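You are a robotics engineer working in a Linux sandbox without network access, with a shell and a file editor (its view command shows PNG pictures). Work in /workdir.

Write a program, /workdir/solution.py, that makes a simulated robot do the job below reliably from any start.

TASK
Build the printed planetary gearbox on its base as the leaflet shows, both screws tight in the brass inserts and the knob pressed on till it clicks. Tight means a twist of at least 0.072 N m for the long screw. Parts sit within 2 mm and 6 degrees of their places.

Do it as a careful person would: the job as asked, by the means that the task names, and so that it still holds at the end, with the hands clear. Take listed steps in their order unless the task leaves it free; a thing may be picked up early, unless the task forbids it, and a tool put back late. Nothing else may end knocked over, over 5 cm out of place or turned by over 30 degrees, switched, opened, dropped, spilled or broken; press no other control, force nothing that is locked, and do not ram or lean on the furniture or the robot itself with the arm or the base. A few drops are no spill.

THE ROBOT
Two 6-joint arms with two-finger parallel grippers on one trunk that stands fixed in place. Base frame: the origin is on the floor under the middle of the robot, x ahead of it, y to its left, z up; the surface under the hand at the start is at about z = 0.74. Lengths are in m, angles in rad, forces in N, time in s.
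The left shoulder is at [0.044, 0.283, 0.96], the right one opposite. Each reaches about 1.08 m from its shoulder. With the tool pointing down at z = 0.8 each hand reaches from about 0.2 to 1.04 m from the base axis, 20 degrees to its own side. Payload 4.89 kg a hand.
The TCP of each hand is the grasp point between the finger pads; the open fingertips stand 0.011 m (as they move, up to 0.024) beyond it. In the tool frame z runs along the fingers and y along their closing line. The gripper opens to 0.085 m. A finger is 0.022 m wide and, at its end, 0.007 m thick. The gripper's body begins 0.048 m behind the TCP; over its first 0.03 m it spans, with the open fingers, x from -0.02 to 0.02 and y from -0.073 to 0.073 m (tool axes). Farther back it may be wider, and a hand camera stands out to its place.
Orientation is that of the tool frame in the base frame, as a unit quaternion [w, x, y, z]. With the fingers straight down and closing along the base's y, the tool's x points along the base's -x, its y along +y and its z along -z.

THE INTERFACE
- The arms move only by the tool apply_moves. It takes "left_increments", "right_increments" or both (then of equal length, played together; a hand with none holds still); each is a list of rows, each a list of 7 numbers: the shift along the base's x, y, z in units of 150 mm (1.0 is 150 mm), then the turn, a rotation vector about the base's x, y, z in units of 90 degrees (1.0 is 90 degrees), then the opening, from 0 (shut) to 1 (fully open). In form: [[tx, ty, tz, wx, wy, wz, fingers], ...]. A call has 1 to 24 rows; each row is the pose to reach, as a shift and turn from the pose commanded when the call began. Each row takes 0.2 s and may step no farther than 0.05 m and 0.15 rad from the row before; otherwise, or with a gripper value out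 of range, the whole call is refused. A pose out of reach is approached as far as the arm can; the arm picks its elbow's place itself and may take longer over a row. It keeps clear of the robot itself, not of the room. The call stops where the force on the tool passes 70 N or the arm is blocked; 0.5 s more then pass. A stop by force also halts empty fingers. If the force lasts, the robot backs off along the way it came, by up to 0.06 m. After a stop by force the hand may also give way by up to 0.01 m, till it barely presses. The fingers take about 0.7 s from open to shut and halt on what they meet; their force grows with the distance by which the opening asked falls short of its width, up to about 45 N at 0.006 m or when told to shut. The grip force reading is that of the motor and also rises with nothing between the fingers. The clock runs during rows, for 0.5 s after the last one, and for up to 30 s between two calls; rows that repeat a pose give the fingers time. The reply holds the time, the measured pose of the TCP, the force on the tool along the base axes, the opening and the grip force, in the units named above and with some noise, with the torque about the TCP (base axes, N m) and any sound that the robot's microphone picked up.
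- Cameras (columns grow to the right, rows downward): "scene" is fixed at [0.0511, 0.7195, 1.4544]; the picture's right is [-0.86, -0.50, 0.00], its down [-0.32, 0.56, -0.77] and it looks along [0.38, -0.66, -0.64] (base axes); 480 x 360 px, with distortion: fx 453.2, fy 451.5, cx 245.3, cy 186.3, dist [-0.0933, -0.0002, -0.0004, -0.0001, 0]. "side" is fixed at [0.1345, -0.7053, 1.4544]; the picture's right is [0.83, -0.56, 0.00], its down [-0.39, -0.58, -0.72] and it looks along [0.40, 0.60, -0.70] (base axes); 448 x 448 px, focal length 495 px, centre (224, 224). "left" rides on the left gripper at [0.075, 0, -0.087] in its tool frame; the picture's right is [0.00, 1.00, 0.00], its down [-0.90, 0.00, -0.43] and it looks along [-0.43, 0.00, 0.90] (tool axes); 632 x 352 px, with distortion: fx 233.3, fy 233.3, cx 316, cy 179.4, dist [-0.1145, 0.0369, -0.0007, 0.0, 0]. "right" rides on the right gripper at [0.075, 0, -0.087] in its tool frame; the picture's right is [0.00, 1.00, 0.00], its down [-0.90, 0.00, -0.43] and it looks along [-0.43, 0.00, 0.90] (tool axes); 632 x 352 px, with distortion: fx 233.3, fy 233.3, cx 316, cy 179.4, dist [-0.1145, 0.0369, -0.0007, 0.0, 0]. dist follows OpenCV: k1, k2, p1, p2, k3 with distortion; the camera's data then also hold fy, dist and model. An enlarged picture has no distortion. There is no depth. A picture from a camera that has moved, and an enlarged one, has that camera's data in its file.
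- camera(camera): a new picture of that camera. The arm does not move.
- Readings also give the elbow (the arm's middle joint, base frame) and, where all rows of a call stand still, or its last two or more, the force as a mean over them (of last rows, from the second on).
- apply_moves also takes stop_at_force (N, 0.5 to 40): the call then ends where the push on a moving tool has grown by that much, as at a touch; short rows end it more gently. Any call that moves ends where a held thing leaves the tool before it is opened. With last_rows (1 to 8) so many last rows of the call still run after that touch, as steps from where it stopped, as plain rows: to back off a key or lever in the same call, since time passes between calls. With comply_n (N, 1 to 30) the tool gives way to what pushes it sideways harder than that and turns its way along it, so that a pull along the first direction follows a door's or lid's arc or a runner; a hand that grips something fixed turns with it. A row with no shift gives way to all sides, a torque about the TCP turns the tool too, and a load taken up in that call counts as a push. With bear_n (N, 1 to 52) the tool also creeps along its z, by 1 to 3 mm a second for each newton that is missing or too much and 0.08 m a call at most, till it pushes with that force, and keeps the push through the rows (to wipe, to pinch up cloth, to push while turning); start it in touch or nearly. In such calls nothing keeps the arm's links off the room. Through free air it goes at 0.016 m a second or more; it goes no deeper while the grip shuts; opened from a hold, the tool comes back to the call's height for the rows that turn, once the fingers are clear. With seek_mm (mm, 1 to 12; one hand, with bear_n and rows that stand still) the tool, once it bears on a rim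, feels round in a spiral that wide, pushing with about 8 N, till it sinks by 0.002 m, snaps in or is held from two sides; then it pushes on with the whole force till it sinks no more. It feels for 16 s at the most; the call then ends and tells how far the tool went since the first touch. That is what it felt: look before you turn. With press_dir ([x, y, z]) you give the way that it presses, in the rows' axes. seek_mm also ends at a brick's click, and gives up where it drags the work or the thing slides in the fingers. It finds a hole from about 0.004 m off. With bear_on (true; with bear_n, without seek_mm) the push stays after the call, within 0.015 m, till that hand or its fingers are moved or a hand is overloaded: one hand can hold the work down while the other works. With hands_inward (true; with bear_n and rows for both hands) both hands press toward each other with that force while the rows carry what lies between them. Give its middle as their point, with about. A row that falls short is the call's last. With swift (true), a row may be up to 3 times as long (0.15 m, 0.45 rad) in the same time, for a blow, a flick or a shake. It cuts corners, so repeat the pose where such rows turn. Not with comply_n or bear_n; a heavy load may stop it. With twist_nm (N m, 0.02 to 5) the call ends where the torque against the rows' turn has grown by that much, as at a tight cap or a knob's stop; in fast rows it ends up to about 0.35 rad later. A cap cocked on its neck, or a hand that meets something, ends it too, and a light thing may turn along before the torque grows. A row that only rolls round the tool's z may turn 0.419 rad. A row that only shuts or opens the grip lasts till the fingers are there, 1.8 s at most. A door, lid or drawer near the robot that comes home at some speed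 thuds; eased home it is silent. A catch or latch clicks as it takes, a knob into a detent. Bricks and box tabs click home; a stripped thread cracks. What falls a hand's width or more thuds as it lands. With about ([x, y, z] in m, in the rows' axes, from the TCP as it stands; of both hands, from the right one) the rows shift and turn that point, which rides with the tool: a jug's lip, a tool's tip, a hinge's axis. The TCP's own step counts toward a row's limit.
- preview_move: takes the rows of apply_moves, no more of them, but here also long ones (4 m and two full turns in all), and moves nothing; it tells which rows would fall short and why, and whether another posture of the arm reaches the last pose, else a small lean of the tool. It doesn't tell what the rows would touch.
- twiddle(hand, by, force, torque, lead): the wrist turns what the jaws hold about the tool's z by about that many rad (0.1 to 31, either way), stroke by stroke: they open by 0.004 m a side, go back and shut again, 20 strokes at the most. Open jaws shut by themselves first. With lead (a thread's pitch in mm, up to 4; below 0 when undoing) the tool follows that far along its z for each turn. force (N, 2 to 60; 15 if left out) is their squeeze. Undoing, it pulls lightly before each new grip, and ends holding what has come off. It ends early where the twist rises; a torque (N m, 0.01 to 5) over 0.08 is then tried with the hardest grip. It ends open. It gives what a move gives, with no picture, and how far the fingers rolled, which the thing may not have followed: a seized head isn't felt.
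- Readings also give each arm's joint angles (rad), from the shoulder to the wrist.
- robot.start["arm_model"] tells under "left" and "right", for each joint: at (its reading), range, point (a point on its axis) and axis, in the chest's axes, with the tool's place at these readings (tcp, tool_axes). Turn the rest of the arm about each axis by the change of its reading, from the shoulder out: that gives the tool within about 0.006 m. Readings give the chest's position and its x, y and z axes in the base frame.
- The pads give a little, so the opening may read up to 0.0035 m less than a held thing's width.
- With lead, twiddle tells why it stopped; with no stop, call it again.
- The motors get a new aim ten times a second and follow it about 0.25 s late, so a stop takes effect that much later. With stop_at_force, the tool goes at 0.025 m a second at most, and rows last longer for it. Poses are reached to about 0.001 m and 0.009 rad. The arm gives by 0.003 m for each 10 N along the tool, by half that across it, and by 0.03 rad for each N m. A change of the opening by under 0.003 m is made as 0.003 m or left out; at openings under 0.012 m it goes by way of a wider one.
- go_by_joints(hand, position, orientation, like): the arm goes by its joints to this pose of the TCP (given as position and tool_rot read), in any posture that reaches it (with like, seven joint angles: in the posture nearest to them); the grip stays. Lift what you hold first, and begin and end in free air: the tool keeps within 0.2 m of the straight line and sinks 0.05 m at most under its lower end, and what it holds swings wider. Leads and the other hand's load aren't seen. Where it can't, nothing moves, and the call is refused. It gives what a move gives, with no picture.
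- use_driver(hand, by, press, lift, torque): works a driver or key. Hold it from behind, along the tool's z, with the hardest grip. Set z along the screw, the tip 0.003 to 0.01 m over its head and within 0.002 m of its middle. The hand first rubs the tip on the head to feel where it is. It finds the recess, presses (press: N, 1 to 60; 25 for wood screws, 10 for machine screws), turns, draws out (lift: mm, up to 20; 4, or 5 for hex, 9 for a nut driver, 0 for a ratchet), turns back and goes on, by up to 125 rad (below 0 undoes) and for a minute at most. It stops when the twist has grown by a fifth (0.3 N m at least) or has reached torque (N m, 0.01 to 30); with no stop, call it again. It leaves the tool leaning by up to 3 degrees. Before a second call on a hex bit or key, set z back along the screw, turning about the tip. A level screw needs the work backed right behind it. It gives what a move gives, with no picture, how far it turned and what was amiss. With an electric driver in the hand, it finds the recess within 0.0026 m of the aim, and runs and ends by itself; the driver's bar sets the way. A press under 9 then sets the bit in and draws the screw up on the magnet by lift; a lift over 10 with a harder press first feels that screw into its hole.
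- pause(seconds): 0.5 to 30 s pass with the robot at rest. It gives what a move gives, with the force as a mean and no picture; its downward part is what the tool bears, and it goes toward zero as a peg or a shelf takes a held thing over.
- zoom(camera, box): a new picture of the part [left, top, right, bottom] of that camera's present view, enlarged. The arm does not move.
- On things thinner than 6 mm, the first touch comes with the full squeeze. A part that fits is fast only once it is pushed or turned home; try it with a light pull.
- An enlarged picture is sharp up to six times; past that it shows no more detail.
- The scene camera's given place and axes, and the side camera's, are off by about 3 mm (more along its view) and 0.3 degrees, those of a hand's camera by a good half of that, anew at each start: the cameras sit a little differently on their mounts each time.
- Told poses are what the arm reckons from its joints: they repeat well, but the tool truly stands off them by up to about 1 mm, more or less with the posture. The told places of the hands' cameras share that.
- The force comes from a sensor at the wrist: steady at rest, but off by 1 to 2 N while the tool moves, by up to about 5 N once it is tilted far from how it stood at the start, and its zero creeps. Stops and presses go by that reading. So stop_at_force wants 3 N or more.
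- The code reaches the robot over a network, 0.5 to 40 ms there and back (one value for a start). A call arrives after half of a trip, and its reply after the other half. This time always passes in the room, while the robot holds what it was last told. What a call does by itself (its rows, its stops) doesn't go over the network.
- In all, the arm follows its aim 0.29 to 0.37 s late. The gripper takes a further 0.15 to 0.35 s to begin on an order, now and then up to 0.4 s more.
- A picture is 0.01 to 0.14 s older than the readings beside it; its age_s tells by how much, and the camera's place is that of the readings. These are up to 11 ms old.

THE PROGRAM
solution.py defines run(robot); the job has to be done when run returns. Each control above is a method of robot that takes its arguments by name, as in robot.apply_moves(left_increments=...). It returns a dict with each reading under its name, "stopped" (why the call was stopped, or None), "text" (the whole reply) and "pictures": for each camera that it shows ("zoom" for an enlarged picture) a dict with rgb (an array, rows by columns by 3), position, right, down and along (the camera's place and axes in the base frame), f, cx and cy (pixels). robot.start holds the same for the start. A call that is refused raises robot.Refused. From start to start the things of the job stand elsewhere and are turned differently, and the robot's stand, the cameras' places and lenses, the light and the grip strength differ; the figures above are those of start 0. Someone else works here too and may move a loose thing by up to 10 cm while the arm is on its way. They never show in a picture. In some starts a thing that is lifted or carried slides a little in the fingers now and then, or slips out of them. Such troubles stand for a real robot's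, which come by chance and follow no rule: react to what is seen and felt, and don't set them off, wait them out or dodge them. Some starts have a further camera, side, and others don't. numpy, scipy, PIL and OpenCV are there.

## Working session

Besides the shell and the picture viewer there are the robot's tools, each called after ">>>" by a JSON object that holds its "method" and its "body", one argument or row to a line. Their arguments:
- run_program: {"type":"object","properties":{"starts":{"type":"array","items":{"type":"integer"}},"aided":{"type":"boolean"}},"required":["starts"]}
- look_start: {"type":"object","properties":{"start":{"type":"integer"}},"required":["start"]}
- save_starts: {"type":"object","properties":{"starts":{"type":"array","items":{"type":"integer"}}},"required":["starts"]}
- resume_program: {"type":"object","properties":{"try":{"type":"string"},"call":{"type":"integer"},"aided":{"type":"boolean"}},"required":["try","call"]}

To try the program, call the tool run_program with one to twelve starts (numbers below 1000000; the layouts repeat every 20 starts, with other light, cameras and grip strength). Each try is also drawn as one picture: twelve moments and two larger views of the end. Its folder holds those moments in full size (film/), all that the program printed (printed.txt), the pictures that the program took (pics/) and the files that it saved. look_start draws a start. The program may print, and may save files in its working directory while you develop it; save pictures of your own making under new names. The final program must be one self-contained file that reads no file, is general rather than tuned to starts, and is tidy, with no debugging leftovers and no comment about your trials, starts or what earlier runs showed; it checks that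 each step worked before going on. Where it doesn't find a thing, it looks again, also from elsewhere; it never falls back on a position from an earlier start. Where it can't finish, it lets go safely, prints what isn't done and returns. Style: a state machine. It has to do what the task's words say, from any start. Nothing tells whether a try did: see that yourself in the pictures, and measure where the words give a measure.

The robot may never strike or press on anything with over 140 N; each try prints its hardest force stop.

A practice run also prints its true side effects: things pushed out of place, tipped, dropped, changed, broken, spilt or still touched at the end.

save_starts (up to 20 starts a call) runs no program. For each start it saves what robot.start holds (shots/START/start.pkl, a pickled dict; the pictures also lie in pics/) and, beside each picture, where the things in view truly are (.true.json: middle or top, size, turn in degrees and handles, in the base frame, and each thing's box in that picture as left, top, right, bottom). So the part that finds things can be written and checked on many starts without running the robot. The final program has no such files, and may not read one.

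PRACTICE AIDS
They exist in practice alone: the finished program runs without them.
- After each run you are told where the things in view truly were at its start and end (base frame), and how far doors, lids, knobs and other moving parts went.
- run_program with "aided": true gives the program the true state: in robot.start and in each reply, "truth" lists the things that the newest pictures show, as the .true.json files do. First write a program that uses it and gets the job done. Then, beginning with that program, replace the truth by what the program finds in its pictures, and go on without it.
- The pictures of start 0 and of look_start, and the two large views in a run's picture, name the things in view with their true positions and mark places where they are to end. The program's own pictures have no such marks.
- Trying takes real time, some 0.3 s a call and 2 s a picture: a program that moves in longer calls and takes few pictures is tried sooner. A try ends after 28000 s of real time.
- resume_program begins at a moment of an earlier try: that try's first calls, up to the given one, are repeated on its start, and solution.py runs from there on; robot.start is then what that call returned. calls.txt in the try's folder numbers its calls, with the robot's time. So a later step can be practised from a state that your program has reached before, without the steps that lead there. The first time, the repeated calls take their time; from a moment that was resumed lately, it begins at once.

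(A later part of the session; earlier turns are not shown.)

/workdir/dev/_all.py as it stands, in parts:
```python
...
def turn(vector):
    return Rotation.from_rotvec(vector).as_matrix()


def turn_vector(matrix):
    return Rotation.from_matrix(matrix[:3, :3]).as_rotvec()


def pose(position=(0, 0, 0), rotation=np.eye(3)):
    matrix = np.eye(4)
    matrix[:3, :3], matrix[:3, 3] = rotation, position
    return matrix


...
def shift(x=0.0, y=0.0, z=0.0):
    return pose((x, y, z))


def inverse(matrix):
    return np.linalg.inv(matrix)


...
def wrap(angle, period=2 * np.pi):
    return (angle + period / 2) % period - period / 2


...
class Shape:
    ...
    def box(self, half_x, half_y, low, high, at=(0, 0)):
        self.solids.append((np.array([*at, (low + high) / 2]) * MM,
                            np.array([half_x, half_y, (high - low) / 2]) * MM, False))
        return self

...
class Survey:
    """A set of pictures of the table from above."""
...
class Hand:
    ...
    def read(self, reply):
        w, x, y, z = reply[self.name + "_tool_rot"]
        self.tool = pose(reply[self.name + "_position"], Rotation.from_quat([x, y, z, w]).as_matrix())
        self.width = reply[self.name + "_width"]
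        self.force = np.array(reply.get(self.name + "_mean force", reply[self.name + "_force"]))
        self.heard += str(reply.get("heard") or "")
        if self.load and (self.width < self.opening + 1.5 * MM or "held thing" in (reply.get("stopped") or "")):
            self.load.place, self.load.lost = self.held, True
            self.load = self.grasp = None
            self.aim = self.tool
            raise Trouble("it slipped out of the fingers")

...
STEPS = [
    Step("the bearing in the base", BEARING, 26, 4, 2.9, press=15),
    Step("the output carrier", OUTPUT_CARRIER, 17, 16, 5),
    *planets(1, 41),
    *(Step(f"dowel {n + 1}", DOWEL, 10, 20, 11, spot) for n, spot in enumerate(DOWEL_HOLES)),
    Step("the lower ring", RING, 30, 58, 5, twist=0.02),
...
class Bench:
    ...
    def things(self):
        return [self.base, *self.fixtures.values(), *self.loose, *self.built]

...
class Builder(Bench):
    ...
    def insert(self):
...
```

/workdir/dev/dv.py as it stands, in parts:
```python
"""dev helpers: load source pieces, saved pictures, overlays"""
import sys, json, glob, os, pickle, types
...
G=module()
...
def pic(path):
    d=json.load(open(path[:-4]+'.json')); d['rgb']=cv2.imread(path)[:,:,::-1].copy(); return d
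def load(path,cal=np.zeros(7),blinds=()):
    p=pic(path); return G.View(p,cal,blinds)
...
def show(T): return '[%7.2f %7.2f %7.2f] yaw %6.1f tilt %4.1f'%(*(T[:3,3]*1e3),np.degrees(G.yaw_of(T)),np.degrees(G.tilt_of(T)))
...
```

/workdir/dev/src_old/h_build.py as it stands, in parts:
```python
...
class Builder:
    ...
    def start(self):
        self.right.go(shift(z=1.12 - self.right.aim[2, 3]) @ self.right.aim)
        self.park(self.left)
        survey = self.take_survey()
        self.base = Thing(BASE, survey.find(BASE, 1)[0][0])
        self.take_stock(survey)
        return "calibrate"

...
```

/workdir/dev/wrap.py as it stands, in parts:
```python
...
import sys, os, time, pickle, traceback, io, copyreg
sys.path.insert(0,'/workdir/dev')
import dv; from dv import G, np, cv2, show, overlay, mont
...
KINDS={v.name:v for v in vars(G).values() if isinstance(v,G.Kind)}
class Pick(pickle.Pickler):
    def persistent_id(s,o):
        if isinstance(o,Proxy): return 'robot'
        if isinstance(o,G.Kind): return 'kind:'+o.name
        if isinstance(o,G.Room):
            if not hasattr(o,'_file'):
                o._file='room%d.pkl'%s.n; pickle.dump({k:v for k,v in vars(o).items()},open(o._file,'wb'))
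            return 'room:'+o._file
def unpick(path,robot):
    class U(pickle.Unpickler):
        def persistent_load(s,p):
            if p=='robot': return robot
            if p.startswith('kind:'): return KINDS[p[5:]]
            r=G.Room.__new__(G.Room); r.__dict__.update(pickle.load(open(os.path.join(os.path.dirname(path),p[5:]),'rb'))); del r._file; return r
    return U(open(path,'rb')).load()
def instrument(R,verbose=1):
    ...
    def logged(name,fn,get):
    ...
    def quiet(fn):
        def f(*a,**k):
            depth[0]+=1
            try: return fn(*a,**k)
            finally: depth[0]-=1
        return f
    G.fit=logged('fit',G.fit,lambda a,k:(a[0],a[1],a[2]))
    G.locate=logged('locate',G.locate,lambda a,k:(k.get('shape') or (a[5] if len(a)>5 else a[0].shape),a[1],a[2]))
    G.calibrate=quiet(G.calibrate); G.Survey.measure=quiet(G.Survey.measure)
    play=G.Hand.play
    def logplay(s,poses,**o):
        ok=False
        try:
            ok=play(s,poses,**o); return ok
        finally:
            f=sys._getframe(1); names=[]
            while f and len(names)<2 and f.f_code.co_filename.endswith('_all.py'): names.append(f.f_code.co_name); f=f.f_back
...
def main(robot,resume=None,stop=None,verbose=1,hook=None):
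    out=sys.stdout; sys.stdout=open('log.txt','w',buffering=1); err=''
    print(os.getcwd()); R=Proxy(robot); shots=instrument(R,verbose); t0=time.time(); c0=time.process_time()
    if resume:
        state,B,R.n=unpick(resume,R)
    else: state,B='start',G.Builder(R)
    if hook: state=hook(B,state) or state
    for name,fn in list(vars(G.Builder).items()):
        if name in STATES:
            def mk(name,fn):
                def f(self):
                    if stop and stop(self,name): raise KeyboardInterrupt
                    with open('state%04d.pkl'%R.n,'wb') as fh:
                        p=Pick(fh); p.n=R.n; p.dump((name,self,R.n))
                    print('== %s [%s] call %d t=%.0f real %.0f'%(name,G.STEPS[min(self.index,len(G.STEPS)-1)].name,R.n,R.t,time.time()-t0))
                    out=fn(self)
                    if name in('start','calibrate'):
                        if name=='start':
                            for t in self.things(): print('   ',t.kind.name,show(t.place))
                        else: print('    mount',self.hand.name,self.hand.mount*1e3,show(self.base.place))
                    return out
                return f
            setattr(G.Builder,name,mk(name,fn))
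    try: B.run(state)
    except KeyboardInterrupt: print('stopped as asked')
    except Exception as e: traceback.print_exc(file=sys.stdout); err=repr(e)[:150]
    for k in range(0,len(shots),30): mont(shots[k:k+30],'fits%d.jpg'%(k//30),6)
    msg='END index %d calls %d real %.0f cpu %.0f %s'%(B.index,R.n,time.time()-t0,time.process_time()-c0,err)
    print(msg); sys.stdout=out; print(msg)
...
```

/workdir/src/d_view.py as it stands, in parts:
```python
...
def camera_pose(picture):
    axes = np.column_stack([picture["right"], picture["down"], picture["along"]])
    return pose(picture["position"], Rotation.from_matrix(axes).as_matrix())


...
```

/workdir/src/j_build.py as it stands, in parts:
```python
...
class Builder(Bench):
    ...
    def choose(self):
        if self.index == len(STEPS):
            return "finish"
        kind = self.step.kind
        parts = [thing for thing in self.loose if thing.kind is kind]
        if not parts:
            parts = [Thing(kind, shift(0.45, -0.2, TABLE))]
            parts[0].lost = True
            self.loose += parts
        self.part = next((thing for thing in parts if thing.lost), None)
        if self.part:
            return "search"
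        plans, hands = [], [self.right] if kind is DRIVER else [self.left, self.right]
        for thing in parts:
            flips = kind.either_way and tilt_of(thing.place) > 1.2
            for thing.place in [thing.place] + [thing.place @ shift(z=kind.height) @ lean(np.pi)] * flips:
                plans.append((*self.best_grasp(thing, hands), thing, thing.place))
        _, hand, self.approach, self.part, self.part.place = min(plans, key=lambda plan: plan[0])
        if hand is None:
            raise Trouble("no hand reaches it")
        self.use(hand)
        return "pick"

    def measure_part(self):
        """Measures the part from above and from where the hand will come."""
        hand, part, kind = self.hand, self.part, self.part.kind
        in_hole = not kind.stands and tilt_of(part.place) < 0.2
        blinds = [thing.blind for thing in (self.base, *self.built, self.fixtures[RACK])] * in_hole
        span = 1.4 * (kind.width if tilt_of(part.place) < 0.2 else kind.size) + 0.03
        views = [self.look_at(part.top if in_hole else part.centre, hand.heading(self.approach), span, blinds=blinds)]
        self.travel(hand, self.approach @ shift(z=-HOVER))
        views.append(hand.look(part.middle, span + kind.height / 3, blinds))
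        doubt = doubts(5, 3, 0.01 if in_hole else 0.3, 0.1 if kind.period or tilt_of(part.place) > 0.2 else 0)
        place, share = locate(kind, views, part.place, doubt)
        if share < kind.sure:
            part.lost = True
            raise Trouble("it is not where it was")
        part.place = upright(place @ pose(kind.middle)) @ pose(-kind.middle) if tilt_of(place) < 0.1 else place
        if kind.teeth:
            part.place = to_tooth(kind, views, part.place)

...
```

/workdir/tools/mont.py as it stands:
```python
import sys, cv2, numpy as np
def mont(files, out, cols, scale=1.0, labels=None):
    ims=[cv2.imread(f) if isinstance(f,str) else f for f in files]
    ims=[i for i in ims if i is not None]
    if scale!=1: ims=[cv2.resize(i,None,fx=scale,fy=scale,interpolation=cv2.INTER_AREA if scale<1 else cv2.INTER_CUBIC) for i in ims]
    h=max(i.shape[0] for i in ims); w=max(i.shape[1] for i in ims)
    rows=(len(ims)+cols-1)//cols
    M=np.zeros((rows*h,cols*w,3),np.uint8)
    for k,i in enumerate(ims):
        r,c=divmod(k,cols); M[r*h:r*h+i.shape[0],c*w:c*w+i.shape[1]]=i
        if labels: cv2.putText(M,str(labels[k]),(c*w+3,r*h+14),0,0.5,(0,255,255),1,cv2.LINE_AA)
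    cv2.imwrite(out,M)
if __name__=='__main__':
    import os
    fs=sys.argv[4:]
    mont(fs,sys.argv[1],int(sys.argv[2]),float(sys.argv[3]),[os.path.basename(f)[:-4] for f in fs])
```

```bash
cd /workdir && python - <<'EOF'
s=open('dev/wrap.py').read()
s=s.replace("""            return 'room:'+o._file
""","""            return 'room:'+o._file
        if isinstance(o,G.Survey):
            if not hasattr(o,'_file'):
                o._file='survey%d.pkl'%s.n
                for v in o.views: v.softened={}
                pickle.dump(o.views,open(o._file,'wb'))
            return 'surv:'+o._file
""")
s=s.replace("""            if p.startswith('kind:'): return KINDS[p[5:]]
""","""            if p.startswith('kind:'): return KINDS[p[5:]]
            if p.startswith('surv:'): return G.Survey(pickle.load(open(os.path.join(os.path.dirname(path),p[5:]),'rb')))
""")
s=s.replace("""    G.calibrate=quiet(G.calibrate)""","""    G.rummage=logged('rummage',G.rummage,lambda a,k:(a[0].shape,a[1],G.pose(a[2])))
    G.calibrate=quiet(G.calibrate)""")
s=s.replace("state,B='start'","state,B='survey'")
s=s.replace("""                    if name in('start','calibrate'):
                        if name=='start':
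                            for t in self.things(): print('   ',t.kind.name,show(t.place))
                        else: print('    mount',self.hand.name,self.hand.mount*1e3,show(self.base.place))
""","""                    if name=='survey':
                        for t in self.things(): print('   ',t.kind.name,show(t.place))
                        for h in (self.right,self.left): print('    mount',h.name,h.mount*1e3)
                    if name=='choose' and out=='pick': print('    plan',self.hand.name,show(self.approach@G.DOWN),'part',show(self.part.place))
""")
s=s.replace("print('== %s [%s] call %d t=%.0f real %.0f'%(name,G.STEPS[min(self.index,len(G.STEPS)-1)].name,R.n,R.t,time.time()-t0))","print('== %s [%s] call %d t=%.0f real %.0f cpu %.0f'%(name,G.STEPS[min(self.index,len(G.STEPS)-1)].name,R.n,R.t,time.time()-t0,time.process_time()-c0))")
s=s[:s.index("STATES=")]+"STATES=set('survey search choose pick carry insert release press check set_down steady drive recover give_up finish report'.split())\n"
open('dev/wrap.py','w').write(s)
EOF
cat > dev/fake.py <<'EOF'
"""kinematic stand-in for the robot: real survey pictures, every later fit returns its prior"""
import sys,os,glob,pickle,time; sys.path.insert(0,'/workdir/dev')
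run=sys.argv[1]; os.makedirs('/tmp/fake/'+run,exist_ok=True)
import dv; from dv import G,np,pic,show
import wrap as W
from scipy.spatial.transform import Rotation
os.chdir('/tmp/fake/'+run)
N=int(run.split('start')[-1])
class Refused(Exception): pass
class Fake:
    Refused=Refused
    def __init__(s):
        s.start=pickle.load(open('/workdir/shots/%d/start.pkl'%(N%20),'rb')); s.T={}; s.w={}; s.t=0; s.k=0
        s.pics=sorted(glob.glob('/workdir/runs/%s/pics/*_zoom.png'%run))[:8]; s.seat={}
        for h in ('left','right'):
            w,x,y,z=s.start[h+'_tool_rot']; s.T[h]=G.pose(s.start[h+'_position'],Rotation.from_quat([x,y,z,w]).as_matrix()); s.w[h]=0.085
            s.seat[h]=G.inverse(s.T[h])@G.camera_pose(s.start['pictures'][h])
    def reply(s):
        r={'t':s.t,'stopped':None,'text':''}
        for h,T in s.T.items():
            x,y,z,w=Rotation.from_matrix(T[:3,:3]).as_quat(); r.update({h+'_tool_rot':[w,x,y,z],h+'_position':T[:3,3].copy(),h+'_width':s.w[h],h+'_force':[0,0,0]})
        return r
    def apply_moves(s,left_increments=None,right_increments=None,**o):
        h='left' if left_increments else 'right'; rows=np.array(left_increments or right_increments); assert 1<=len(rows)<=24
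        prev=np.zeros(3),np.eye(3)
        for r in rows:
            cur=r[:3]*0.15,G.turn(r[3:6]*np.pi/2)
            if np.linalg.norm(cur[0]-prev[0])>0.05 or np.linalg.norm(G.turn_vector(cur[1]@prev[1].T))>0.15 or not 0<=r[6]<=1: raise Refused('row too long')
            prev=cur
        T=s.T[h]; s.T[h]=G.pose(T[:3,3]+cur[0],cur[1]@T[:3,:3]); s.t+=0.2*len(rows)+0.5; s.w[h]=rows[-1,6]*0.085
        B=s.B
        if B.part is not None and B.hand.name==h and s.w[h]<B.part.kind.width and (B.hand.load or np.linalg.norm(B.part.middle-s.T[h][:3,3])<0.04): s.w[h]=B.part.kind.width-0.001
        return s.reply()
    def use_driver(s,**k): return s.reply()
    def pause(s,**k): return s.reply()
    def zoom(s,camera,box):
        r=s.reply(); s.k+=1
        if s.k<=8: p=pic(s.pics[s.k-1])
        else:
            C=s.T[camera]@s.seat[camera]; z=632/(box[2]-box[0]); f=233.3*z
            p=dict(position=C[:3,3],right=C[:3,0],down=C[:3,1],along=C[:3,2],f=f,cx=(316-box[0])*z,cy=(179-box[1])*z,rgb=np.zeros((352,632,3),np.uint8))
            if s.k==9:
                G.fit=lambda shape,views,place,*a,**k:(place,0.9); G.locate=lambda kind,views,place,*a,**k:(place,0.9)
                G.to_tooth=lambda k,v,p:p; G.calibrate=lambda v,sh,p:(np.zeros(7),p)
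                G.rummage=lambda kind,v,pt,g:(G.shift(*pt[:2],0.74),0.9)
        r['pictures']={'zoom':p}; return r
F=Fake()
def hook(B,state): F.B=B
W.main(F,hook=hook)
EOF
time python dev/fake.py 018_start0; grep -v "^      " /tmp/fake/018_start0/log.txt | head -150
```

```text
END index 0 calls 42 real 68 cpu 65 TypeError("can't multiply sequence by non-int of type 'numpy.bool'")
/tmp/fake/018_start0
== survey [the bearing in the base] call 0 t=0 real 0 cpu 0
    base [ 396.94   -3.48  740.00] yaw   71.1 tilt  0.0
    rack [ 329.85 -222.26  741.29] yaw  -80.7 tilt  0.0
    block [ 528.81 -368.17  741.53] yaw   88.5 tilt  0.0
    board [ 330.18  168.77  741.49] yaw   90.0 tilt  0.0
    bearing [ 302.39  105.83  754.01] yaw    0.0 tilt  0.0
    bearing [ 358.43  105.97  753.91] yaw    0.0 tilt  0.0
    output carrier [ 256.87  -89.18  741.10] yaw   56.5 tilt  0.0
    middle carrier [ 532.41 -257.60  741.52] yaw  105.4 tilt  0.0
    planet [ 237.59   -8.16  741.60] yaw    0.0 tilt  0.0
    planet [ 419.29  368.09  740.27] yaw   -0.0 tilt  0.0
    planet [ 554.69   -5.66  741.99] yaw   -0.0 tilt  0.0
    planet [ 216.13  141.51  740.53] yaw   -0.0 tilt  0.0
    planet [ 492.92  -29.17  741.18] yaw    0.0 tilt  0.0
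    planet [ 328.25  324.44  740.12] yaw    0.0 tilt  0.0
    ring [ 516.18  250.96  740.45] yaw   59.2 tilt  0.0
    ring [ 453.87  154.61  740.81] yaw   43.1 tilt  0.0
    sun gear [ 455.20 -278.84  739.77] yaw   -0.0 tilt  0.0
    cover [ 413.31 -167.07  751.37] yaw   72.4 tilt  0.0
    knob [ 510.59 -101.76  740.93] yaw   -0.0 tilt  0.0
    driver [ 527.46 -368.44  741.29] yaw   88.1 tilt  0.0
    dowel [ 321.41 -170.45  747.29] yaw  -80.7 tilt  0.0
    dowel [ 327.04 -204.99  747.29] yaw  -80.7 tilt  0.0
    screw [ 332.67 -239.53  747.29] yaw  -80.7 tilt  0.0
    screw [ 338.29 -274.08  747.29] yaw  -80.7 tilt  0.0
    mount right [0. 0. 0. 0. 0. 0. 0.]
    mount left [0. 0. 0. 0. 0. 0. 0.]
== choose [the bearing in the base] call 42 t=66 real 68 cpu 65
Traceback (most recent call last):
  File "/workdir/dev/wrap.py", line 100, in main
    try: B.run(state)
  File "/workdir/dev/_all.py", line 1245, in run
    state = getattr(self, state)()
  File "/workdir/dev/wrap.py", line 92, in f
    out=fn(self)
  File "/workdir/dev/_all.py", line 1327, in choose
    for thing.place in [thing.place] + [thing.place @ shift(z=kind.height) @ lean(np.pi)] * flips:
TypeError: can't multiply sequence by non-int of type 'numpy.bool'
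END index 0 calls 42 real 68 cpu 65 TypeError("can't multiply sequence by non-int of type 'numpy.bool'")
real	1m9.532s
user	1m5.464s
sys	0m1.099s
```

```bash
cd /workdir && sed -i 's/flips = kind.either_way and tilt_of(thing.place) > 1.2/flips = int(kind.either_way and tilt_of(thing.place) > 1.2)/' src/j_build.py && python -m cProfile -o /tmp/prof.out dev/fake.py 018_start0; python - <<'EOF'
import pstats; p=pstats.Stats('/tmp/prof.out'); p.sort_stats('cumtime').print_stats('_all',30)
EOF
grep -v "^      " /tmp/fake/018_start0/log.txt | grep -E "==|plan |Trace|Error|line|: " | cut -c1-170| tail -130
```

```text
END index 5 calls 136 real 91 cpu 87 TypeError("can't multiply sequence by non-int of type 'numpy.bool'")
Sat Dec 26 22:34:58 2026    /tmp/prof.out

         17656780 function calls (17598942 primitive calls) in 91.920 seconds

   Ordered by: cumulative time
   List reduced from 2798 to 169 due to restriction <'_all'>
   List reduced from 169 to 30 due to restriction <30>

   ncalls  tottime  percall  cumtime  percall filename:lineno(function)
        1    0.006    0.006   90.909   90.909 /workdir/dev/_all.py:1242(run)
        1    0.001    0.001   83.114   83.114 /workdir/dev/_all.py:1253(survey)
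       13    0.011    0.001   78.578    6.044 /workdir/dev/_all.py:636(find)
      123    0.004    0.000   67.216    0.546 /workdir/dev/_all.py:626(measure)
        1    0.015    0.015   50.982   50.982 /workdir/dev/_all.py:1072(find_parts)
      123    0.009    0.000   47.988    0.390 /workdir/dev/_all.py:414(best_of)
      123    2.855    0.023   47.971    0.390 /workdir/dev/_all.py:392(scan)
    13751    1.016    0.000   33.572    0.002 /workdir/dev/_all.py:362(edges)
      305    0.002    0.000   18.887    0.062 /workdir/dev/_all.py:633(<genexpr>)
      182    1.754    0.010   18.882    0.104 /workdir/dev/_all.py:420(fit)
    13751    2.233    0.000   18.168    0.001 /workdir/dev/_all.py:152(edges)
    28486    5.869    0.000   16.418    0.001 /workdir/dev/_all.py:168(hides)
        1    0.008    0.008   16.029   16.029 /workdir/dev/_all.py:1052(find_fixtures)
       13    0.427    0.033   13.493    1.038 /workdir/dev/_all.py:601(spots)
    14735    0.562    0.000   10.576    0.001 /workdir/dev/_all.py:354(shows)
     3054    0.727    0.000    9.955    0.003 /workdir/dev/_all.py:372(match)
   118723    8.844    0.000    8.844    0.000 /workdir/dev/_all.py:346(project)
    13751    2.369    0.000    8.022    0.001 /workdir/dev/_all.py:306(contrast)
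    24720    0.640    0.000    6.456    0.000 /workdir/dev/_all.py:298(sample)
       25    0.047    0.002    4.697    0.188 /workdir/dev/_all.py:1291(best_grasp)
        6    0.002    0.000    4.327    0.721 /workdir/dev/_all.py:1312(choose)
     1600    0.023    0.000    3.093    0.002 /workdir/dev/_all.py:1307(<genexpr>)
     1840    0.321    0.000    3.021    0.002 /workdir/dev/_all.py:755(body)
    34493    0.152    0.000    2.544    0.000 /workdir/dev/_all.py:47(inverse)
   161365    1.898    0.000    1.959    0.000 /workdir/dev/_all.py:51(carry)
      264    0.009    0.000    1.866    0.007 /workdir/dev/_all.py:584(colour)
        5    0.001    0.000    1.793    0.359 /workdir/dev/_all.py:1469(carry)
     3417    0.042    0.000    1.770    0.001 /workdir/dev/_all.py:335(image)
     1840    0.886    0.000    1.702    0.001 /workdir/dev/_all.py:912(clearance)
    55004    0.411    0.000    1.696    0.000 /workdir/dev/_all.py:366(<genexpr>)


== survey [the bearing in the base] call 0 t=0 real 0 cpu 0
== choose [the bearing in the base] call 42 t=66 real 83 cpu 79
    plan left [ 358.43  105.97  779.95] yaw  -15.0 tilt  0.0 part [ 358.43  105.97  753.91] yaw    0.0 tilt  0.0
== pick [the bearing in the base] call 42 t=66 real 84 cpu 79
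== carry [the bearing in the base] call 51 t=77 real 84 cpu 80
== insert [the bearing in the base] call 54 t=80 real 85 cpu 80
== release [the bearing in the base] call 56 t=84 real 85 cpu 80
== press [the bearing in the base] call 58 t=87 real 85 cpu 80
== check [the bearing in the base] call 62 t=96 real 85 cpu 80
== choose [the output carrier] call 64 t=97 real 85 cpu 80
    plan left [ 256.87  -89.18  779.25] yaw  -18.5 tilt  0.0 part [ 256.87  -89.18  741.10] yaw   56.5 tilt  0.0
== pick [the output carrier] call 64 t=97 real 85 cpu 81
== carry [the output carrier] call 73 t=108 real 85 cpu 81
== insert [the output carrier] call 76 t=111 real 86 cpu 81
== release [the output carrier] call 78 t=117 real 86 cpu 81
== check [the output carrier] call 80 t=120 real 86 cpu 81
== choose [planet 1 of stage 1] call 82 t=121 real 86 cpu 81
    plan left [ 216.13  141.51  767.95] yaw  -15.0 tilt  0.0 part [ 216.13  141.51  740.53] yaw   -0.0 tilt  0.0
== pick [planet 1 of stage 1] call 82 t=121 real 87 cpu 83
== carry [planet 1 of stage 1] call 91 t=132 real 87 cpu 83
== insert [planet 1 of stage 1] call 94 t=135 real 87 cpu 83
== release [planet 1 of stage 1] call 96 t=141 real 87 cpu 83
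== check [planet 1 of stage 1] call 98 t=143 real 87 cpu 83
== choose [planet 2 of stage 1] call 100 t=145 real 87 cpu 83
    plan left [ 237.59   -8.16  769.02] yaw  -15.0 tilt  0.0 part [ 237.59   -8.16  741.60] yaw    0.0 tilt  0.0
== pick [planet 2 of stage 1] call 100 t=145 real 88 cpu 84
== carry [planet 2 of stage 1] call 109 t=156 real 89 cpu 84
== insert [planet 2 of stage 1] call 112 t=159 real 89 cpu 85
== release [planet 2 of stage 1] call 114 t=164 real 89 cpu 85
== check [planet 2 of stage 1] call 116 t=167 real 89 cpu 85
== choose [planet 3 of stage 1] call 118 t=168 real 89 cpu 85
    plan left [ 492.92  -29.17  768.60] yaw  -15.0 tilt  0.0 part [ 492.92  -29.17  741.18] yaw    0.0 tilt  0.0
== pick [planet 3 of stage 1] call 118 t=168 real 90 cpu 86
== carry [planet 3 of stage 1] call 127 t=179 real 90 cpu 86
== insert [planet 3 of stage 1] call 130 t=181 real 90 cpu 86
== release [planet 3 of stage 1] call 132 t=187 real 90 cpu 86
== check [planet 3 of stage 1] call 134 t=190 real 91 cpu 86
== choose [dowel 1] call 136 t=191 real 91 cpu 86
    plan left [ 321.41 -170.45  823.72] yaw  -20.7 tilt  0.0 part [ 321.41 -170.45  747.29] yaw  -80.7 tilt  0.0
== pick [dowel 1] call 136 t=191 real 91 cpu 87
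Traceback (most recent call last):
  File "/workdir/dev/wrap.py", line 100, in main
    try: B.run(state)
  File "/workdir/dev/_all.py", line 1245, in run
  File "/workdir/dev/wrap.py", line 92, in f
  File "/workdir/dev/_all.py", line 1357, in pick
  File "/workdir/dev/_all.py", line 1339, in measure_part
TypeError: can't multiply sequence by non-int of type 'numpy.bool'
END index 5 calls 136 real 91 cpu 87 TypeError("can't multiply sequence by non-int of type 'numpy.bool'")
```

```bash
cd /workdir && python - <<'EOF'
s=open('src/j_build.py').read()
s=s.replace("""        blinds = [thing.blind for thing in (self.base, *self.built, self.fixtures[RACK])] * in_hole
""","""        blinds = [thing.blind for thing in (self.base, *self.built, self.fixtures[RACK]) if in_hole]
""")
open('src/j_build.py','w').write(s)
s=open('dev/fake.py').read()
s=s.replace("""            if s.k==9:
                G.fit=lambda shape,views,place,*a,**k:(place,0.9); G.locate=lambda kind,views,place,*a,**k:(place,0.9)
                G.to_tooth=lambda k,v,p:p; G.calibrate=lambda v,sh,p:(np.zeros(7),p)
                G.rummage=lambda kind,v,pt,g:(G.shift(*pt[:2],0.74),0.9)
""","""            if s.k==9: stub()
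""")
s=s.replace("""F=Fake()
def hook(B,state): F.B=B
W.main(F,hook=hook)
""","""def stub():
    G.fit=lambda shape,views,place,*a,**k:(place,0.9); G.locate=lambda kind,views,place,*a,**k:(place,0.9)
    G.to_tooth=lambda k,v,p:p; G.calibrate=lambda v,sh,p:(np.zeros(7),p)
    G.rummage=lambda kind,v,pt,g:(G.shift(*pt[:2],0.74),0.9)
F=Fake()
old=[f for f in sorted(glob.glob('state*.pkl')) if f!='state0000.pkl'][:1] if len(sys.argv)<3 else []
for f in glob.glob('state*.pkl'):
    if f not in old: os.remove(f)
def hook(B,state):
    F.B=B
    if old:
        F.k=99; stub()
        for h in (B.left,B.right): F.T[h.name]=h.tool; F.w[h.name]=h.width
W.main(F,hook=hook,resume=os.path.abspath(old[0]) if old else None)
""")
open('dev/fake.py','w').write(s)
EOF
time python dev/fake.py 018_start0; grep -v "^      " /tmp/fake/018_start0/log.txt | grep -vE "== (carry|insert|release|check|pick|press)" | cut -c1-170| tail -60
```

```text
END index 18 calls 476 real 17 cpu 15 
== choose [dowel 1] call 136 t=125 real 7 cpu 5
    plan left [ 321.41 -170.45  823.72] yaw  -20.7 tilt  0.0 part [ 321.41 -170.45  747.29] yaw  -80.7 tilt  0.0
== choose [dowel 2] call 154 t=151 real 7 cpu 6
    plan left [ 327.04 -204.99  823.72] yaw  -35.7 tilt  0.0 part [ 327.04 -204.99  747.29] yaw  -80.7 tilt  0.0
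== choose [the lower ring] call 172 t=177 real 8 cpu 6
    plan left [ 516.18  250.96  767.93] yaw  -30.8 tilt  0.0 part [ 516.18  250.96  740.45] yaw   59.2 tilt  0.0
== choose [the middle carrier] call 191 t=210 real 8 cpu 7
    plan left [ 532.41 -257.60  778.66] yaw  -59.6 tilt  0.0 part [ 532.41 -257.60  741.52] yaw  105.4 tilt  0.0
== choose [planet 1 of stage 2] call 209 t=235 real 9 cpu 7
    plan left [ 554.69   -5.66  769.41] yaw  -15.0 tilt  0.0 part [ 554.69   -5.66  741.99] yaw   -0.0 tilt  0.0
== choose [planet 2 of stage 2] call 227 t=258 real 10 cpu 8
    plan left [ 419.29  368.09  767.69] yaw  -15.0 tilt  0.0 part [ 419.29  368.09  740.27] yaw   -0.0 tilt  0.0
== choose [planet 3 of stage 2] call 245 t=284 real 11 cpu 9
    plan left [ 328.25  324.44  767.54] yaw  -45.0 tilt  0.0 part [ 328.25  324.44  740.12] yaw    0.0 tilt  0.0
== choose [the upper ring] call 263 t=310 real 11 cpu 10
    plan left [ 453.87  154.61  768.29] yaw  -46.9 tilt  0.0 part [ 453.87  154.61  740.81] yaw   43.1 tilt  0.0
== choose [the sun gear] call 282 t=338 real 12 cpu 10
    plan left [ 455.20 -278.84  784.25] yaw  -15.0 tilt  0.0 part [ 455.20 -278.84  739.77] yaw   -0.0 tilt  0.0
== choose [the cover] call 300 t=363 real 12 cpu 10
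    plan left [ 413.31 -167.07  771.64] yaw  -17.6 tilt  0.0 part [ 413.31 -167.07  751.37] yaw   72.4 tilt  0.0
== choose [the bearing in the cover] call 319 t=389 real 12 cpu 11
    plan left [ 302.39  105.83  780.05] yaw  -15.0 tilt  0.0 part [ 302.39  105.83  754.01] yaw    0.0 tilt  0.0
== choose [screw 1] call 341 t=422 real 13 cpu 12
    plan left [ 332.67 -239.53  829.79] yaw  -20.7 tilt  0.0 part [ 332.67 -239.53  747.29] yaw  -80.7 tilt  0.0
== choose [screw 2] call 360 t=453 real 14 cpu 12
    plan right [ 338.29 -274.08  829.79] yaw   24.3 tilt  0.0 part [ 338.29 -274.08  747.29] yaw  -80.7 tilt  0.0
== choose [the screws tightened and the driver back in its block] call 381 t=493 real 15 cpu 13
    plan right [ 527.46 -368.44  943.66] yaw   88.1 tilt  0.0 part [ 527.46 -368.44  741.29] yaw   88.1 tilt  0.0
== steady [the screws tightened and the driver back in its block] call 391 t=508 real 15 cpu 13
the screws tightened and the driver back in its block: the left hand did not get to the base plate
== recover [the screws tightened and the driver back in its block] call 396 t=520 real 15 cpu 14
== steady [the screws tightened and the driver back in its block] call 400 t=531 real 15 cpu 14
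the screws tightened and the driver back in its block: the left hand did not get to the base plate
== recover [the screws tightened and the driver back in its block] call 405 t=543 real 15 cpu 14
== steady [the screws tightened and the driver back in its block] call 409 t=554 real 15 cpu 14
the screws tightened and the driver back in its block: the left hand did not get to the base plate
== recover [the screws tightened and the driver back in its block] call 414 t=567 real 16 cpu 14
== steady [the screws tightened and the driver back in its block] call 418 t=578 real 16 cpu 14
the screws tightened and the driver back in its block: the left hand did not get to the base plate
== recover [the screws tightened and the driver back in its block] call 423 t=590 real 16 cpu 14
== steady [the screws tightened and the driver back in its block] call 427 t=601 real 16 cpu 14
the screws tightened and the driver back in its block: the left hand did not get to the base plate
== recover [the screws tightened and the driver back in its block] call 432 t=614 real 16 cpu 14
== steady [the screws tightened and the driver back in its block] call 436 t=624 real 16 cpu 14
the screws tightened and the driver back in its block: the left hand did not get to the base plate
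== recover [the screws tightened and the driver back in its block] call 441 t=637 real 16 cpu 14
== steady [the screws tightened and the driver back in its block] call 445 t=648 real 16 cpu 14
the screws tightened and the driver back in its block: the left hand did not get to the base plate
== recover [the screws tightened and the driver back in its block] call 450 t=660 real 16 cpu 15
== steady [the screws tightened and the driver back in its block] call 454 t=671 real 16 cpu 15
the screws tightened and the driver back in its block: the left hand did not get to the base plate
== recover [the screws tightened and the driver back in its block] call 459 t=684 real 16 cpu 15
== steady [the screws tightened and the driver back in its block] call 463 t=694 real 16 cpu 15
the screws tightened and the driver back in its block: the left hand did not get to the base plate
== give_up [the screws tightened and the driver back in its block] call 468 t=707 real 17 cpu 15
== set_down [the screws tightened and the driver back in its block] call 471 t=717 real 17 cpu 15
== finish [the screws tightened and the driver back in its block] call 475 t=727 real 17 cpu 15
== report [the screws tightened and the driver back in its block] call 476 t=731 real 17 cpu 15
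Not done: the screws tightened and the driver back in its block; the knob
END index 18 calls 476 real 17 cpu 15 
real	0m18.075s
user	0m15.956s
sys	0m0.480s
```

```bash
cd /workdir && python - <<'EOF'
s=open('dev/fake.py').read()
s=s.replace("""        B=s.B
""","""        B=s.B
        if B.steadying and h=='left' and o.get('stop_at_force')==5: s.T[h][2,3]+=0.005
""")
open('dev/fake.py','w').write(s)
EOF
python dev/fake.py 018_start0; grep -v "^      " /tmp/fake/018_start0/log.txt | tail -32 | cut -c1-170; grep -A60 "== steady" /tmp/fake/018_start0/log.txt | head -50 | cut -c1-170
(for r in 018_start10 018_start11 018_start2 018_start4; do python dev/fake.py $r; done > /tmp/f1.txt 2>&1 &) ; (for r in 018_start6 018_start7 018_start8; do python dev/fake.py $r; done > /tmp/f2.txt 2>&1 &)
```

```text
END index 20 calls 452 real 15 cpu 13 
== choose [screw 2] call 360 t=453 real 13 cpu 11
    plan right [ 338.29 -274.08  829.79] yaw   24.3 tilt  0.0 part [ 338.29 -274.08  747.29] yaw  -80.7 tilt  0.0
== pick [screw 2] call 362 t=459 real 13 cpu 11
== carry [screw 2] call 371 t=473 real 14 cpu 12
== insert [screw 2] call 374 t=477 real 14 cpu 12
== release [screw 2] call 377 t=489 real 14 cpu 12
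== check [screw 2] call 379 t=492 real 14 cpu 12
== choose [the screws tightened and the driver back in its block] call 381 t=493 real 14 cpu 12
    plan right [ 527.46 -368.44  943.66] yaw   88.1 tilt  0.0 part [ 527.46 -368.44  741.29] yaw   88.1 tilt  0.0
== pick [the screws tightened and the driver back in its block] call 381 t=493 real 14 cpu 12
== carry [the screws tightened and the driver back in its block] call 391 t=508 real 14 cpu 12
== steady [the screws tightened and the driver back in its block] call 391 t=508 real 14 cpu 12
== drive [the screws tightened and the driver back in its block] call 397 t=522 real 14 cpu 12
== carry [the screws tightened and the driver back in its block] call 405 t=531 real 14 cpu 12
== drive [the screws tightened and the driver back in its block] call 405 t=531 real 14 cpu 12
== carry [the screws tightened and the driver back in its block] call 416 t=547 real 14 cpu 12
== insert [the screws tightened and the driver back in its block] call 420 t=551 real 14 cpu 12
== release [the screws tightened and the driver back in its block] call 424 t=565 real 14 cpu 12
== check [the screws tightened and the driver back in its block] call 426 t=568 real 14 cpu 13
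== choose [the knob] call 428 t=569 real 14 cpu 13
    plan right [ 510.59 -101.76  774.76] yaw   15.0 tilt  0.0 part [ 510.59 -101.76  740.93] yaw   -0.0 tilt  0.0
== pick [the knob] call 428 t=569 real 15 cpu 13
== carry [the knob] call 437 t=581 real 15 cpu 13
== insert [the knob] call 440 t=585 real 15 cpu 13
== release [the knob] call 442 t=590 real 15 cpu 13
== press [the knob] call 444 t=593 real 15 cpu 13
== check [the knob] call 449 t=604 real 15 cpu 13
== choose [the knob] call 451 t=605 real 15 cpu 13
== finish [the knob] call 451 t=605 real 15 cpu 13
== report [the knob] call 452 t=610 real 15 cpu 13
The gearbox is built.
END index 20 calls 452 real 15 cpu 13 
== steady [the screws tightened and the driver back in its block] call 391 t=508 real 14 cpu 12
      go<steady            #395 l [ 415.83   51.77  784.44] yaw -108.9 tilt 34.4 err   0.0  -0.0   0.0 F   0.0   0.0   0.0 w 44.0 
      go<steady            #396 l [ 415.83   51.77  774.44] yaw -108.9 tilt 34.4 err   0.0  -0.0   5.0 F   0.0   0.0   0.0 w 44.0 
      bear<steady          #397 l [ 415.83   51.77  774.44] yaw -108.9 tilt 34.4 err   0.0   0.0   0.0 F   0.0   0.0   0.0 w 44.0 
== drive [the screws tightened and the driver back in its block] call 397 t=522 real 14 cpu 12
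      go<drive             #403 r [ 368.37  -17.49 1036.37] yaw   90.0 tilt  0.0 err   0.0  -0.0   0.0 F   0.0   0.0   0.0 w 41.0 
      go<rise              #405 r [ 368.37  -17.49 1066.37] yaw   90.0 tilt  0.0 err   0.0   0.0   0.0 F   0.0   0.0   0.0 w 41.0 
== carry [the screws tightened and the driver back in its block] call 405 t=531 real 14 cpu 12
== drive [the screws tightened and the driver back in its block] call 405 t=531 real 14 cpu 12
      go<drive             #411 r [ 425.51   10.53 1036.37] yaw   90.0 tilt  0.0 err   0.0  -0.0   0.0 F   0.0   0.0   0.0 w 41.0 
      go<rise              #413 r [ 425.51   10.53 1066.37] yaw   90.0 tilt  0.0 err   0.0   0.0   0.0 F   0.0   0.0   0.0 w 41.0 
      go<stop_steadying    #414 l [ 426.80   83.83  873.96] yaw -108.9 tilt 34.4 err   0.0   0.0   0.0 F   0.0   0.0   0.0 w 44.0 
      go<park              #416 l [ 350.00  680.00 1150.00] yaw   -0.0 tilt  0.0 err   0.0   0.0   0.0 F   0.0   0.0   0.0 w 44.0 
== carry [the screws tightened and the driver back in its block] call 416 t=547 real 14 cpu 12
== insert [the screws tightened and the driver back in its block] call 420 t=551 real 14 cpu 12
      go<insert            #421 r [ 528.81 -368.17 1009.37] yaw   88.1 tilt  0.0 err   0.0   0.0   0.0 F   0.0   0.0   0.0 w 41.0 
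      go<insert            #424 r [ 528.81 -368.17  937.37] yaw   88.1 tilt  0.0 err   0.0   0.0   0.0 F   0.0   0.0   0.0 w 41.0 
== release [the screws tightened and the driver back in its block] call 424 t=565 real 14 cpu 12
      set_fingers<let_go   #425 r [ 528.81 -368.17  937.37] yaw   88.1 tilt  0.0 err   0.0   0.0   0.0 F   0.0   0.0   0.0 w 47.0 
      go<rise              #426 r [ 528.81 -368.17  967.37] yaw   88.1 tilt  0.0 err   0.0   0.0   0.0 F   0.0   0.0   0.0 w 47.0 
== check [the screws tightened and the driver back in its block] call 426 t=568 real 14 cpu 13
      go<rise              #427 r [ 528.81 -368.17  997.37] yaw   88.1 tilt  0.0 err   0.0   0.0   0.0 F   0.0   0.0   0.0 w 47.0 
== choose [the knob] call 428 t=569 real 14 cpu 13
    plan right [ 510.59 -101.76  774.76] yaw   15.0 tilt  0.0 part [ 510.59 -101.76  740.93] yaw   -0.0 tilt  0.0
== pick [the knob] call 428 t=569 real 15 cpu 13
      go<pick              #433 r [ 510.59 -101.76  789.31] yaw   15.0 tilt  0.0 err   0.0   0.0   0.0 F   0.0   0.0   0.0 w 42.0 
      go<pick              #434 r [ 510.59 -101.76  774.76] yaw   15.0 tilt  0.0 err   0.0   0.0   0.0 F   0.0   0.0   0.0 w 42.0 
      set_fingers<pick     #435 r [ 510.59 -101.76  774.76] yaw   15.0 tilt  0.0 err   0.0   0.0   0.0 F   0.0   0.0   0.0 w 33.0 
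      go<rise              #436 r [ 510.59 -101.76  814.76] yaw   15.0 tilt  0.0 err   0.0   0.0   0.0 F   0.0   0.0   0.0 w 33.0 
== carry [the knob] call 437 t=581 real 15 cpu 13
== insert [the knob] call 440 t=585 real 15 cpu 13
      go<insert            #441 r [ 396.94   -3.48  880.84] yaw   18.6 tilt  0.0 err   0.0  -0.0   0.0 F   0.0   0.0   0.0 w 33.0 
      go<insert            #442 r [ 396.94   -3.48  861.84] yaw   18.6 tilt  0.0 err   0.0  -0.0   0.0 F   0.0   0.0   0.0 w 33.0 
== release [the knob] call 442 t=590 real 15 cpu 13
      set_fingers<let_go   #443 r [ 396.94   -3.48  861.84] yaw   18.6 tilt  0.0 err   0.0  -0.0   0.0 F   0.0   0.0   0.0 w 39.0 
      go<rise              #444 r [ 396.94   -3.48  891.84] yaw   18.6 tilt  0.0 err   0.0  -0.0   0.0 F   0.0   0.0   0.0 w 39.0 
== press [the knob] call 444 t=593 real 15 cpu 13
      go<press             #445 r [ 396.94   -3.48  886.55] yaw   18.6 tilt  0.0 err   0.0  -0.0   0.0 F   0.0   0.0   0.0 w 33.0 
      go<press             #446 r [ 396.94   -3.48  873.55] yaw   18.6 tilt  0.0 err   0.0  -0.0   0.0 F   0.0   0.0   0.0 w 33.0 
      bear<press           #447 r [ 396.94   -3.48  873.55] yaw   18.6 tilt  0.0 err   0.0  -0.0   0.0 F   0.0   0.0   0.0 w 33.0 
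      bear<press           #448 r [ 396.94   -3.48  873.55] yaw   18.6 tilt  0.0 err   0.0   0.0   0.0 F   0.0   0.0   0.0 w 33.0 
      go<press             #449 r [ 396.94   -3.48  908.55] yaw   18.6 tilt  0.0 err   0.0   0.0   0.0 F   0.0   0.0   0.0 w 12.5 
== check [the knob] call 449 t=604 real 15 cpu 13
      go<rise              #450 r [ 396.94   -3.48  938.55] yaw   18.6 tilt  0.0 err   0.0   0.0   0.0 F   0.0   0.0   0.0 w 12.5 
== choose [the knob] call 451 t=605 real 15 cpu 13
== finish [the knob] call 451 t=605 real 15 cpu 13
      go<park              #452 r [ 350.00 -680.00 1150.00] yaw    0.0 tilt  0.0 err   0.0   0.0   0.0 F   0.0   0.0   0.0 w 12.5 
== report [the knob] call 452 t=610 real 15 cpu 13
The gearbox is built.
END index 20 calls 452 real 15 cpu 13 
```

```bash
cd /workdir && sleep 200; cat /tmp/f1.txt /tmp/f2.txt; for r in 10 11 2 4 6 7 8; do echo "--- $r"; grep -vE "^ |^==" /tmp/fake/018_start$r/log.txt | cut -c1-150 | head; grep "plan " /tmp/fake/018_start$r/log.txt | awk '{ if ($0 !~ /tilt  0.0 part/) print }' | cut -c1-150; done
cat > solution.py <<'EOF'
import sys; sys.path.insert(0,'/workdir/dev')
import wrap
def run(robot): wrap.main(robot)
EOF
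```

```text
END index 20 calls 457 real 86 cpu 79 
END index 20 calls 452 real 81 cpu 77 
END index 20 calls 452 real 86 cpu 79 
END index 20 calls 452 real 109 cpu 102 
--- 10
/tmp/fake/018_start10
The gearbox is built.
END index 20 calls 457 real 86 cpu 79 
    plan right [ 285.73 -361.95  777.48] yaw   11.3 tilt 14.3 part [ 284.64 -362.17  739.98] yaw   41.3 tilt  0.0
    plan left [ 258.64  309.15  771.78] yaw    6.0 tilt 14.3 part [ 261.22  309.42  740.66] yaw    6.0 tilt  0.0
--- 11
/tmp/fake/018_start11
The gearbox is built.
END index 20 calls 452 real 81 cpu 77 
    plan right [ 236.19 -370.44  778.46] yaw   23.2 tilt 21.5 part [ 234.97 -370.96  740.34] yaw    8.2 tilt  0.0
    plan right [ 225.86 -286.04  788.23] yaw   15.0 tilt 14.3 part [ 225.43 -286.15  740.31] yaw   -0.0 tilt  0.0
--- 2
/tmp/fake/018_start2
--- 4
--- 6
/tmp/fake/018_start6
The gearbox is built.
END index 20 calls 452 real 86 cpu 79 
    plan right [ 238.38 -343.18  783.33] yaw   12.9 tilt 21.5 part [ 238.62 -343.13  742.12] yaw   27.9 tilt  0.0
    plan right [ 292.16  209.54  771.15] yaw   45.0 tilt  7.2 part [ 296.77  214.14  744.38] yaw    0.0 tilt  0.0
--- 7
/tmp/fake/018_start7
The gearbox is built.
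END index 20 calls 452 real 109 cpu 102 
--- 8
/tmp/fake/018_start8grep: /tmp/fake/018_start4/log.txt: No such file or directory
grep: /tmp/fake/018_start4/log.txt: No such file or directory
```

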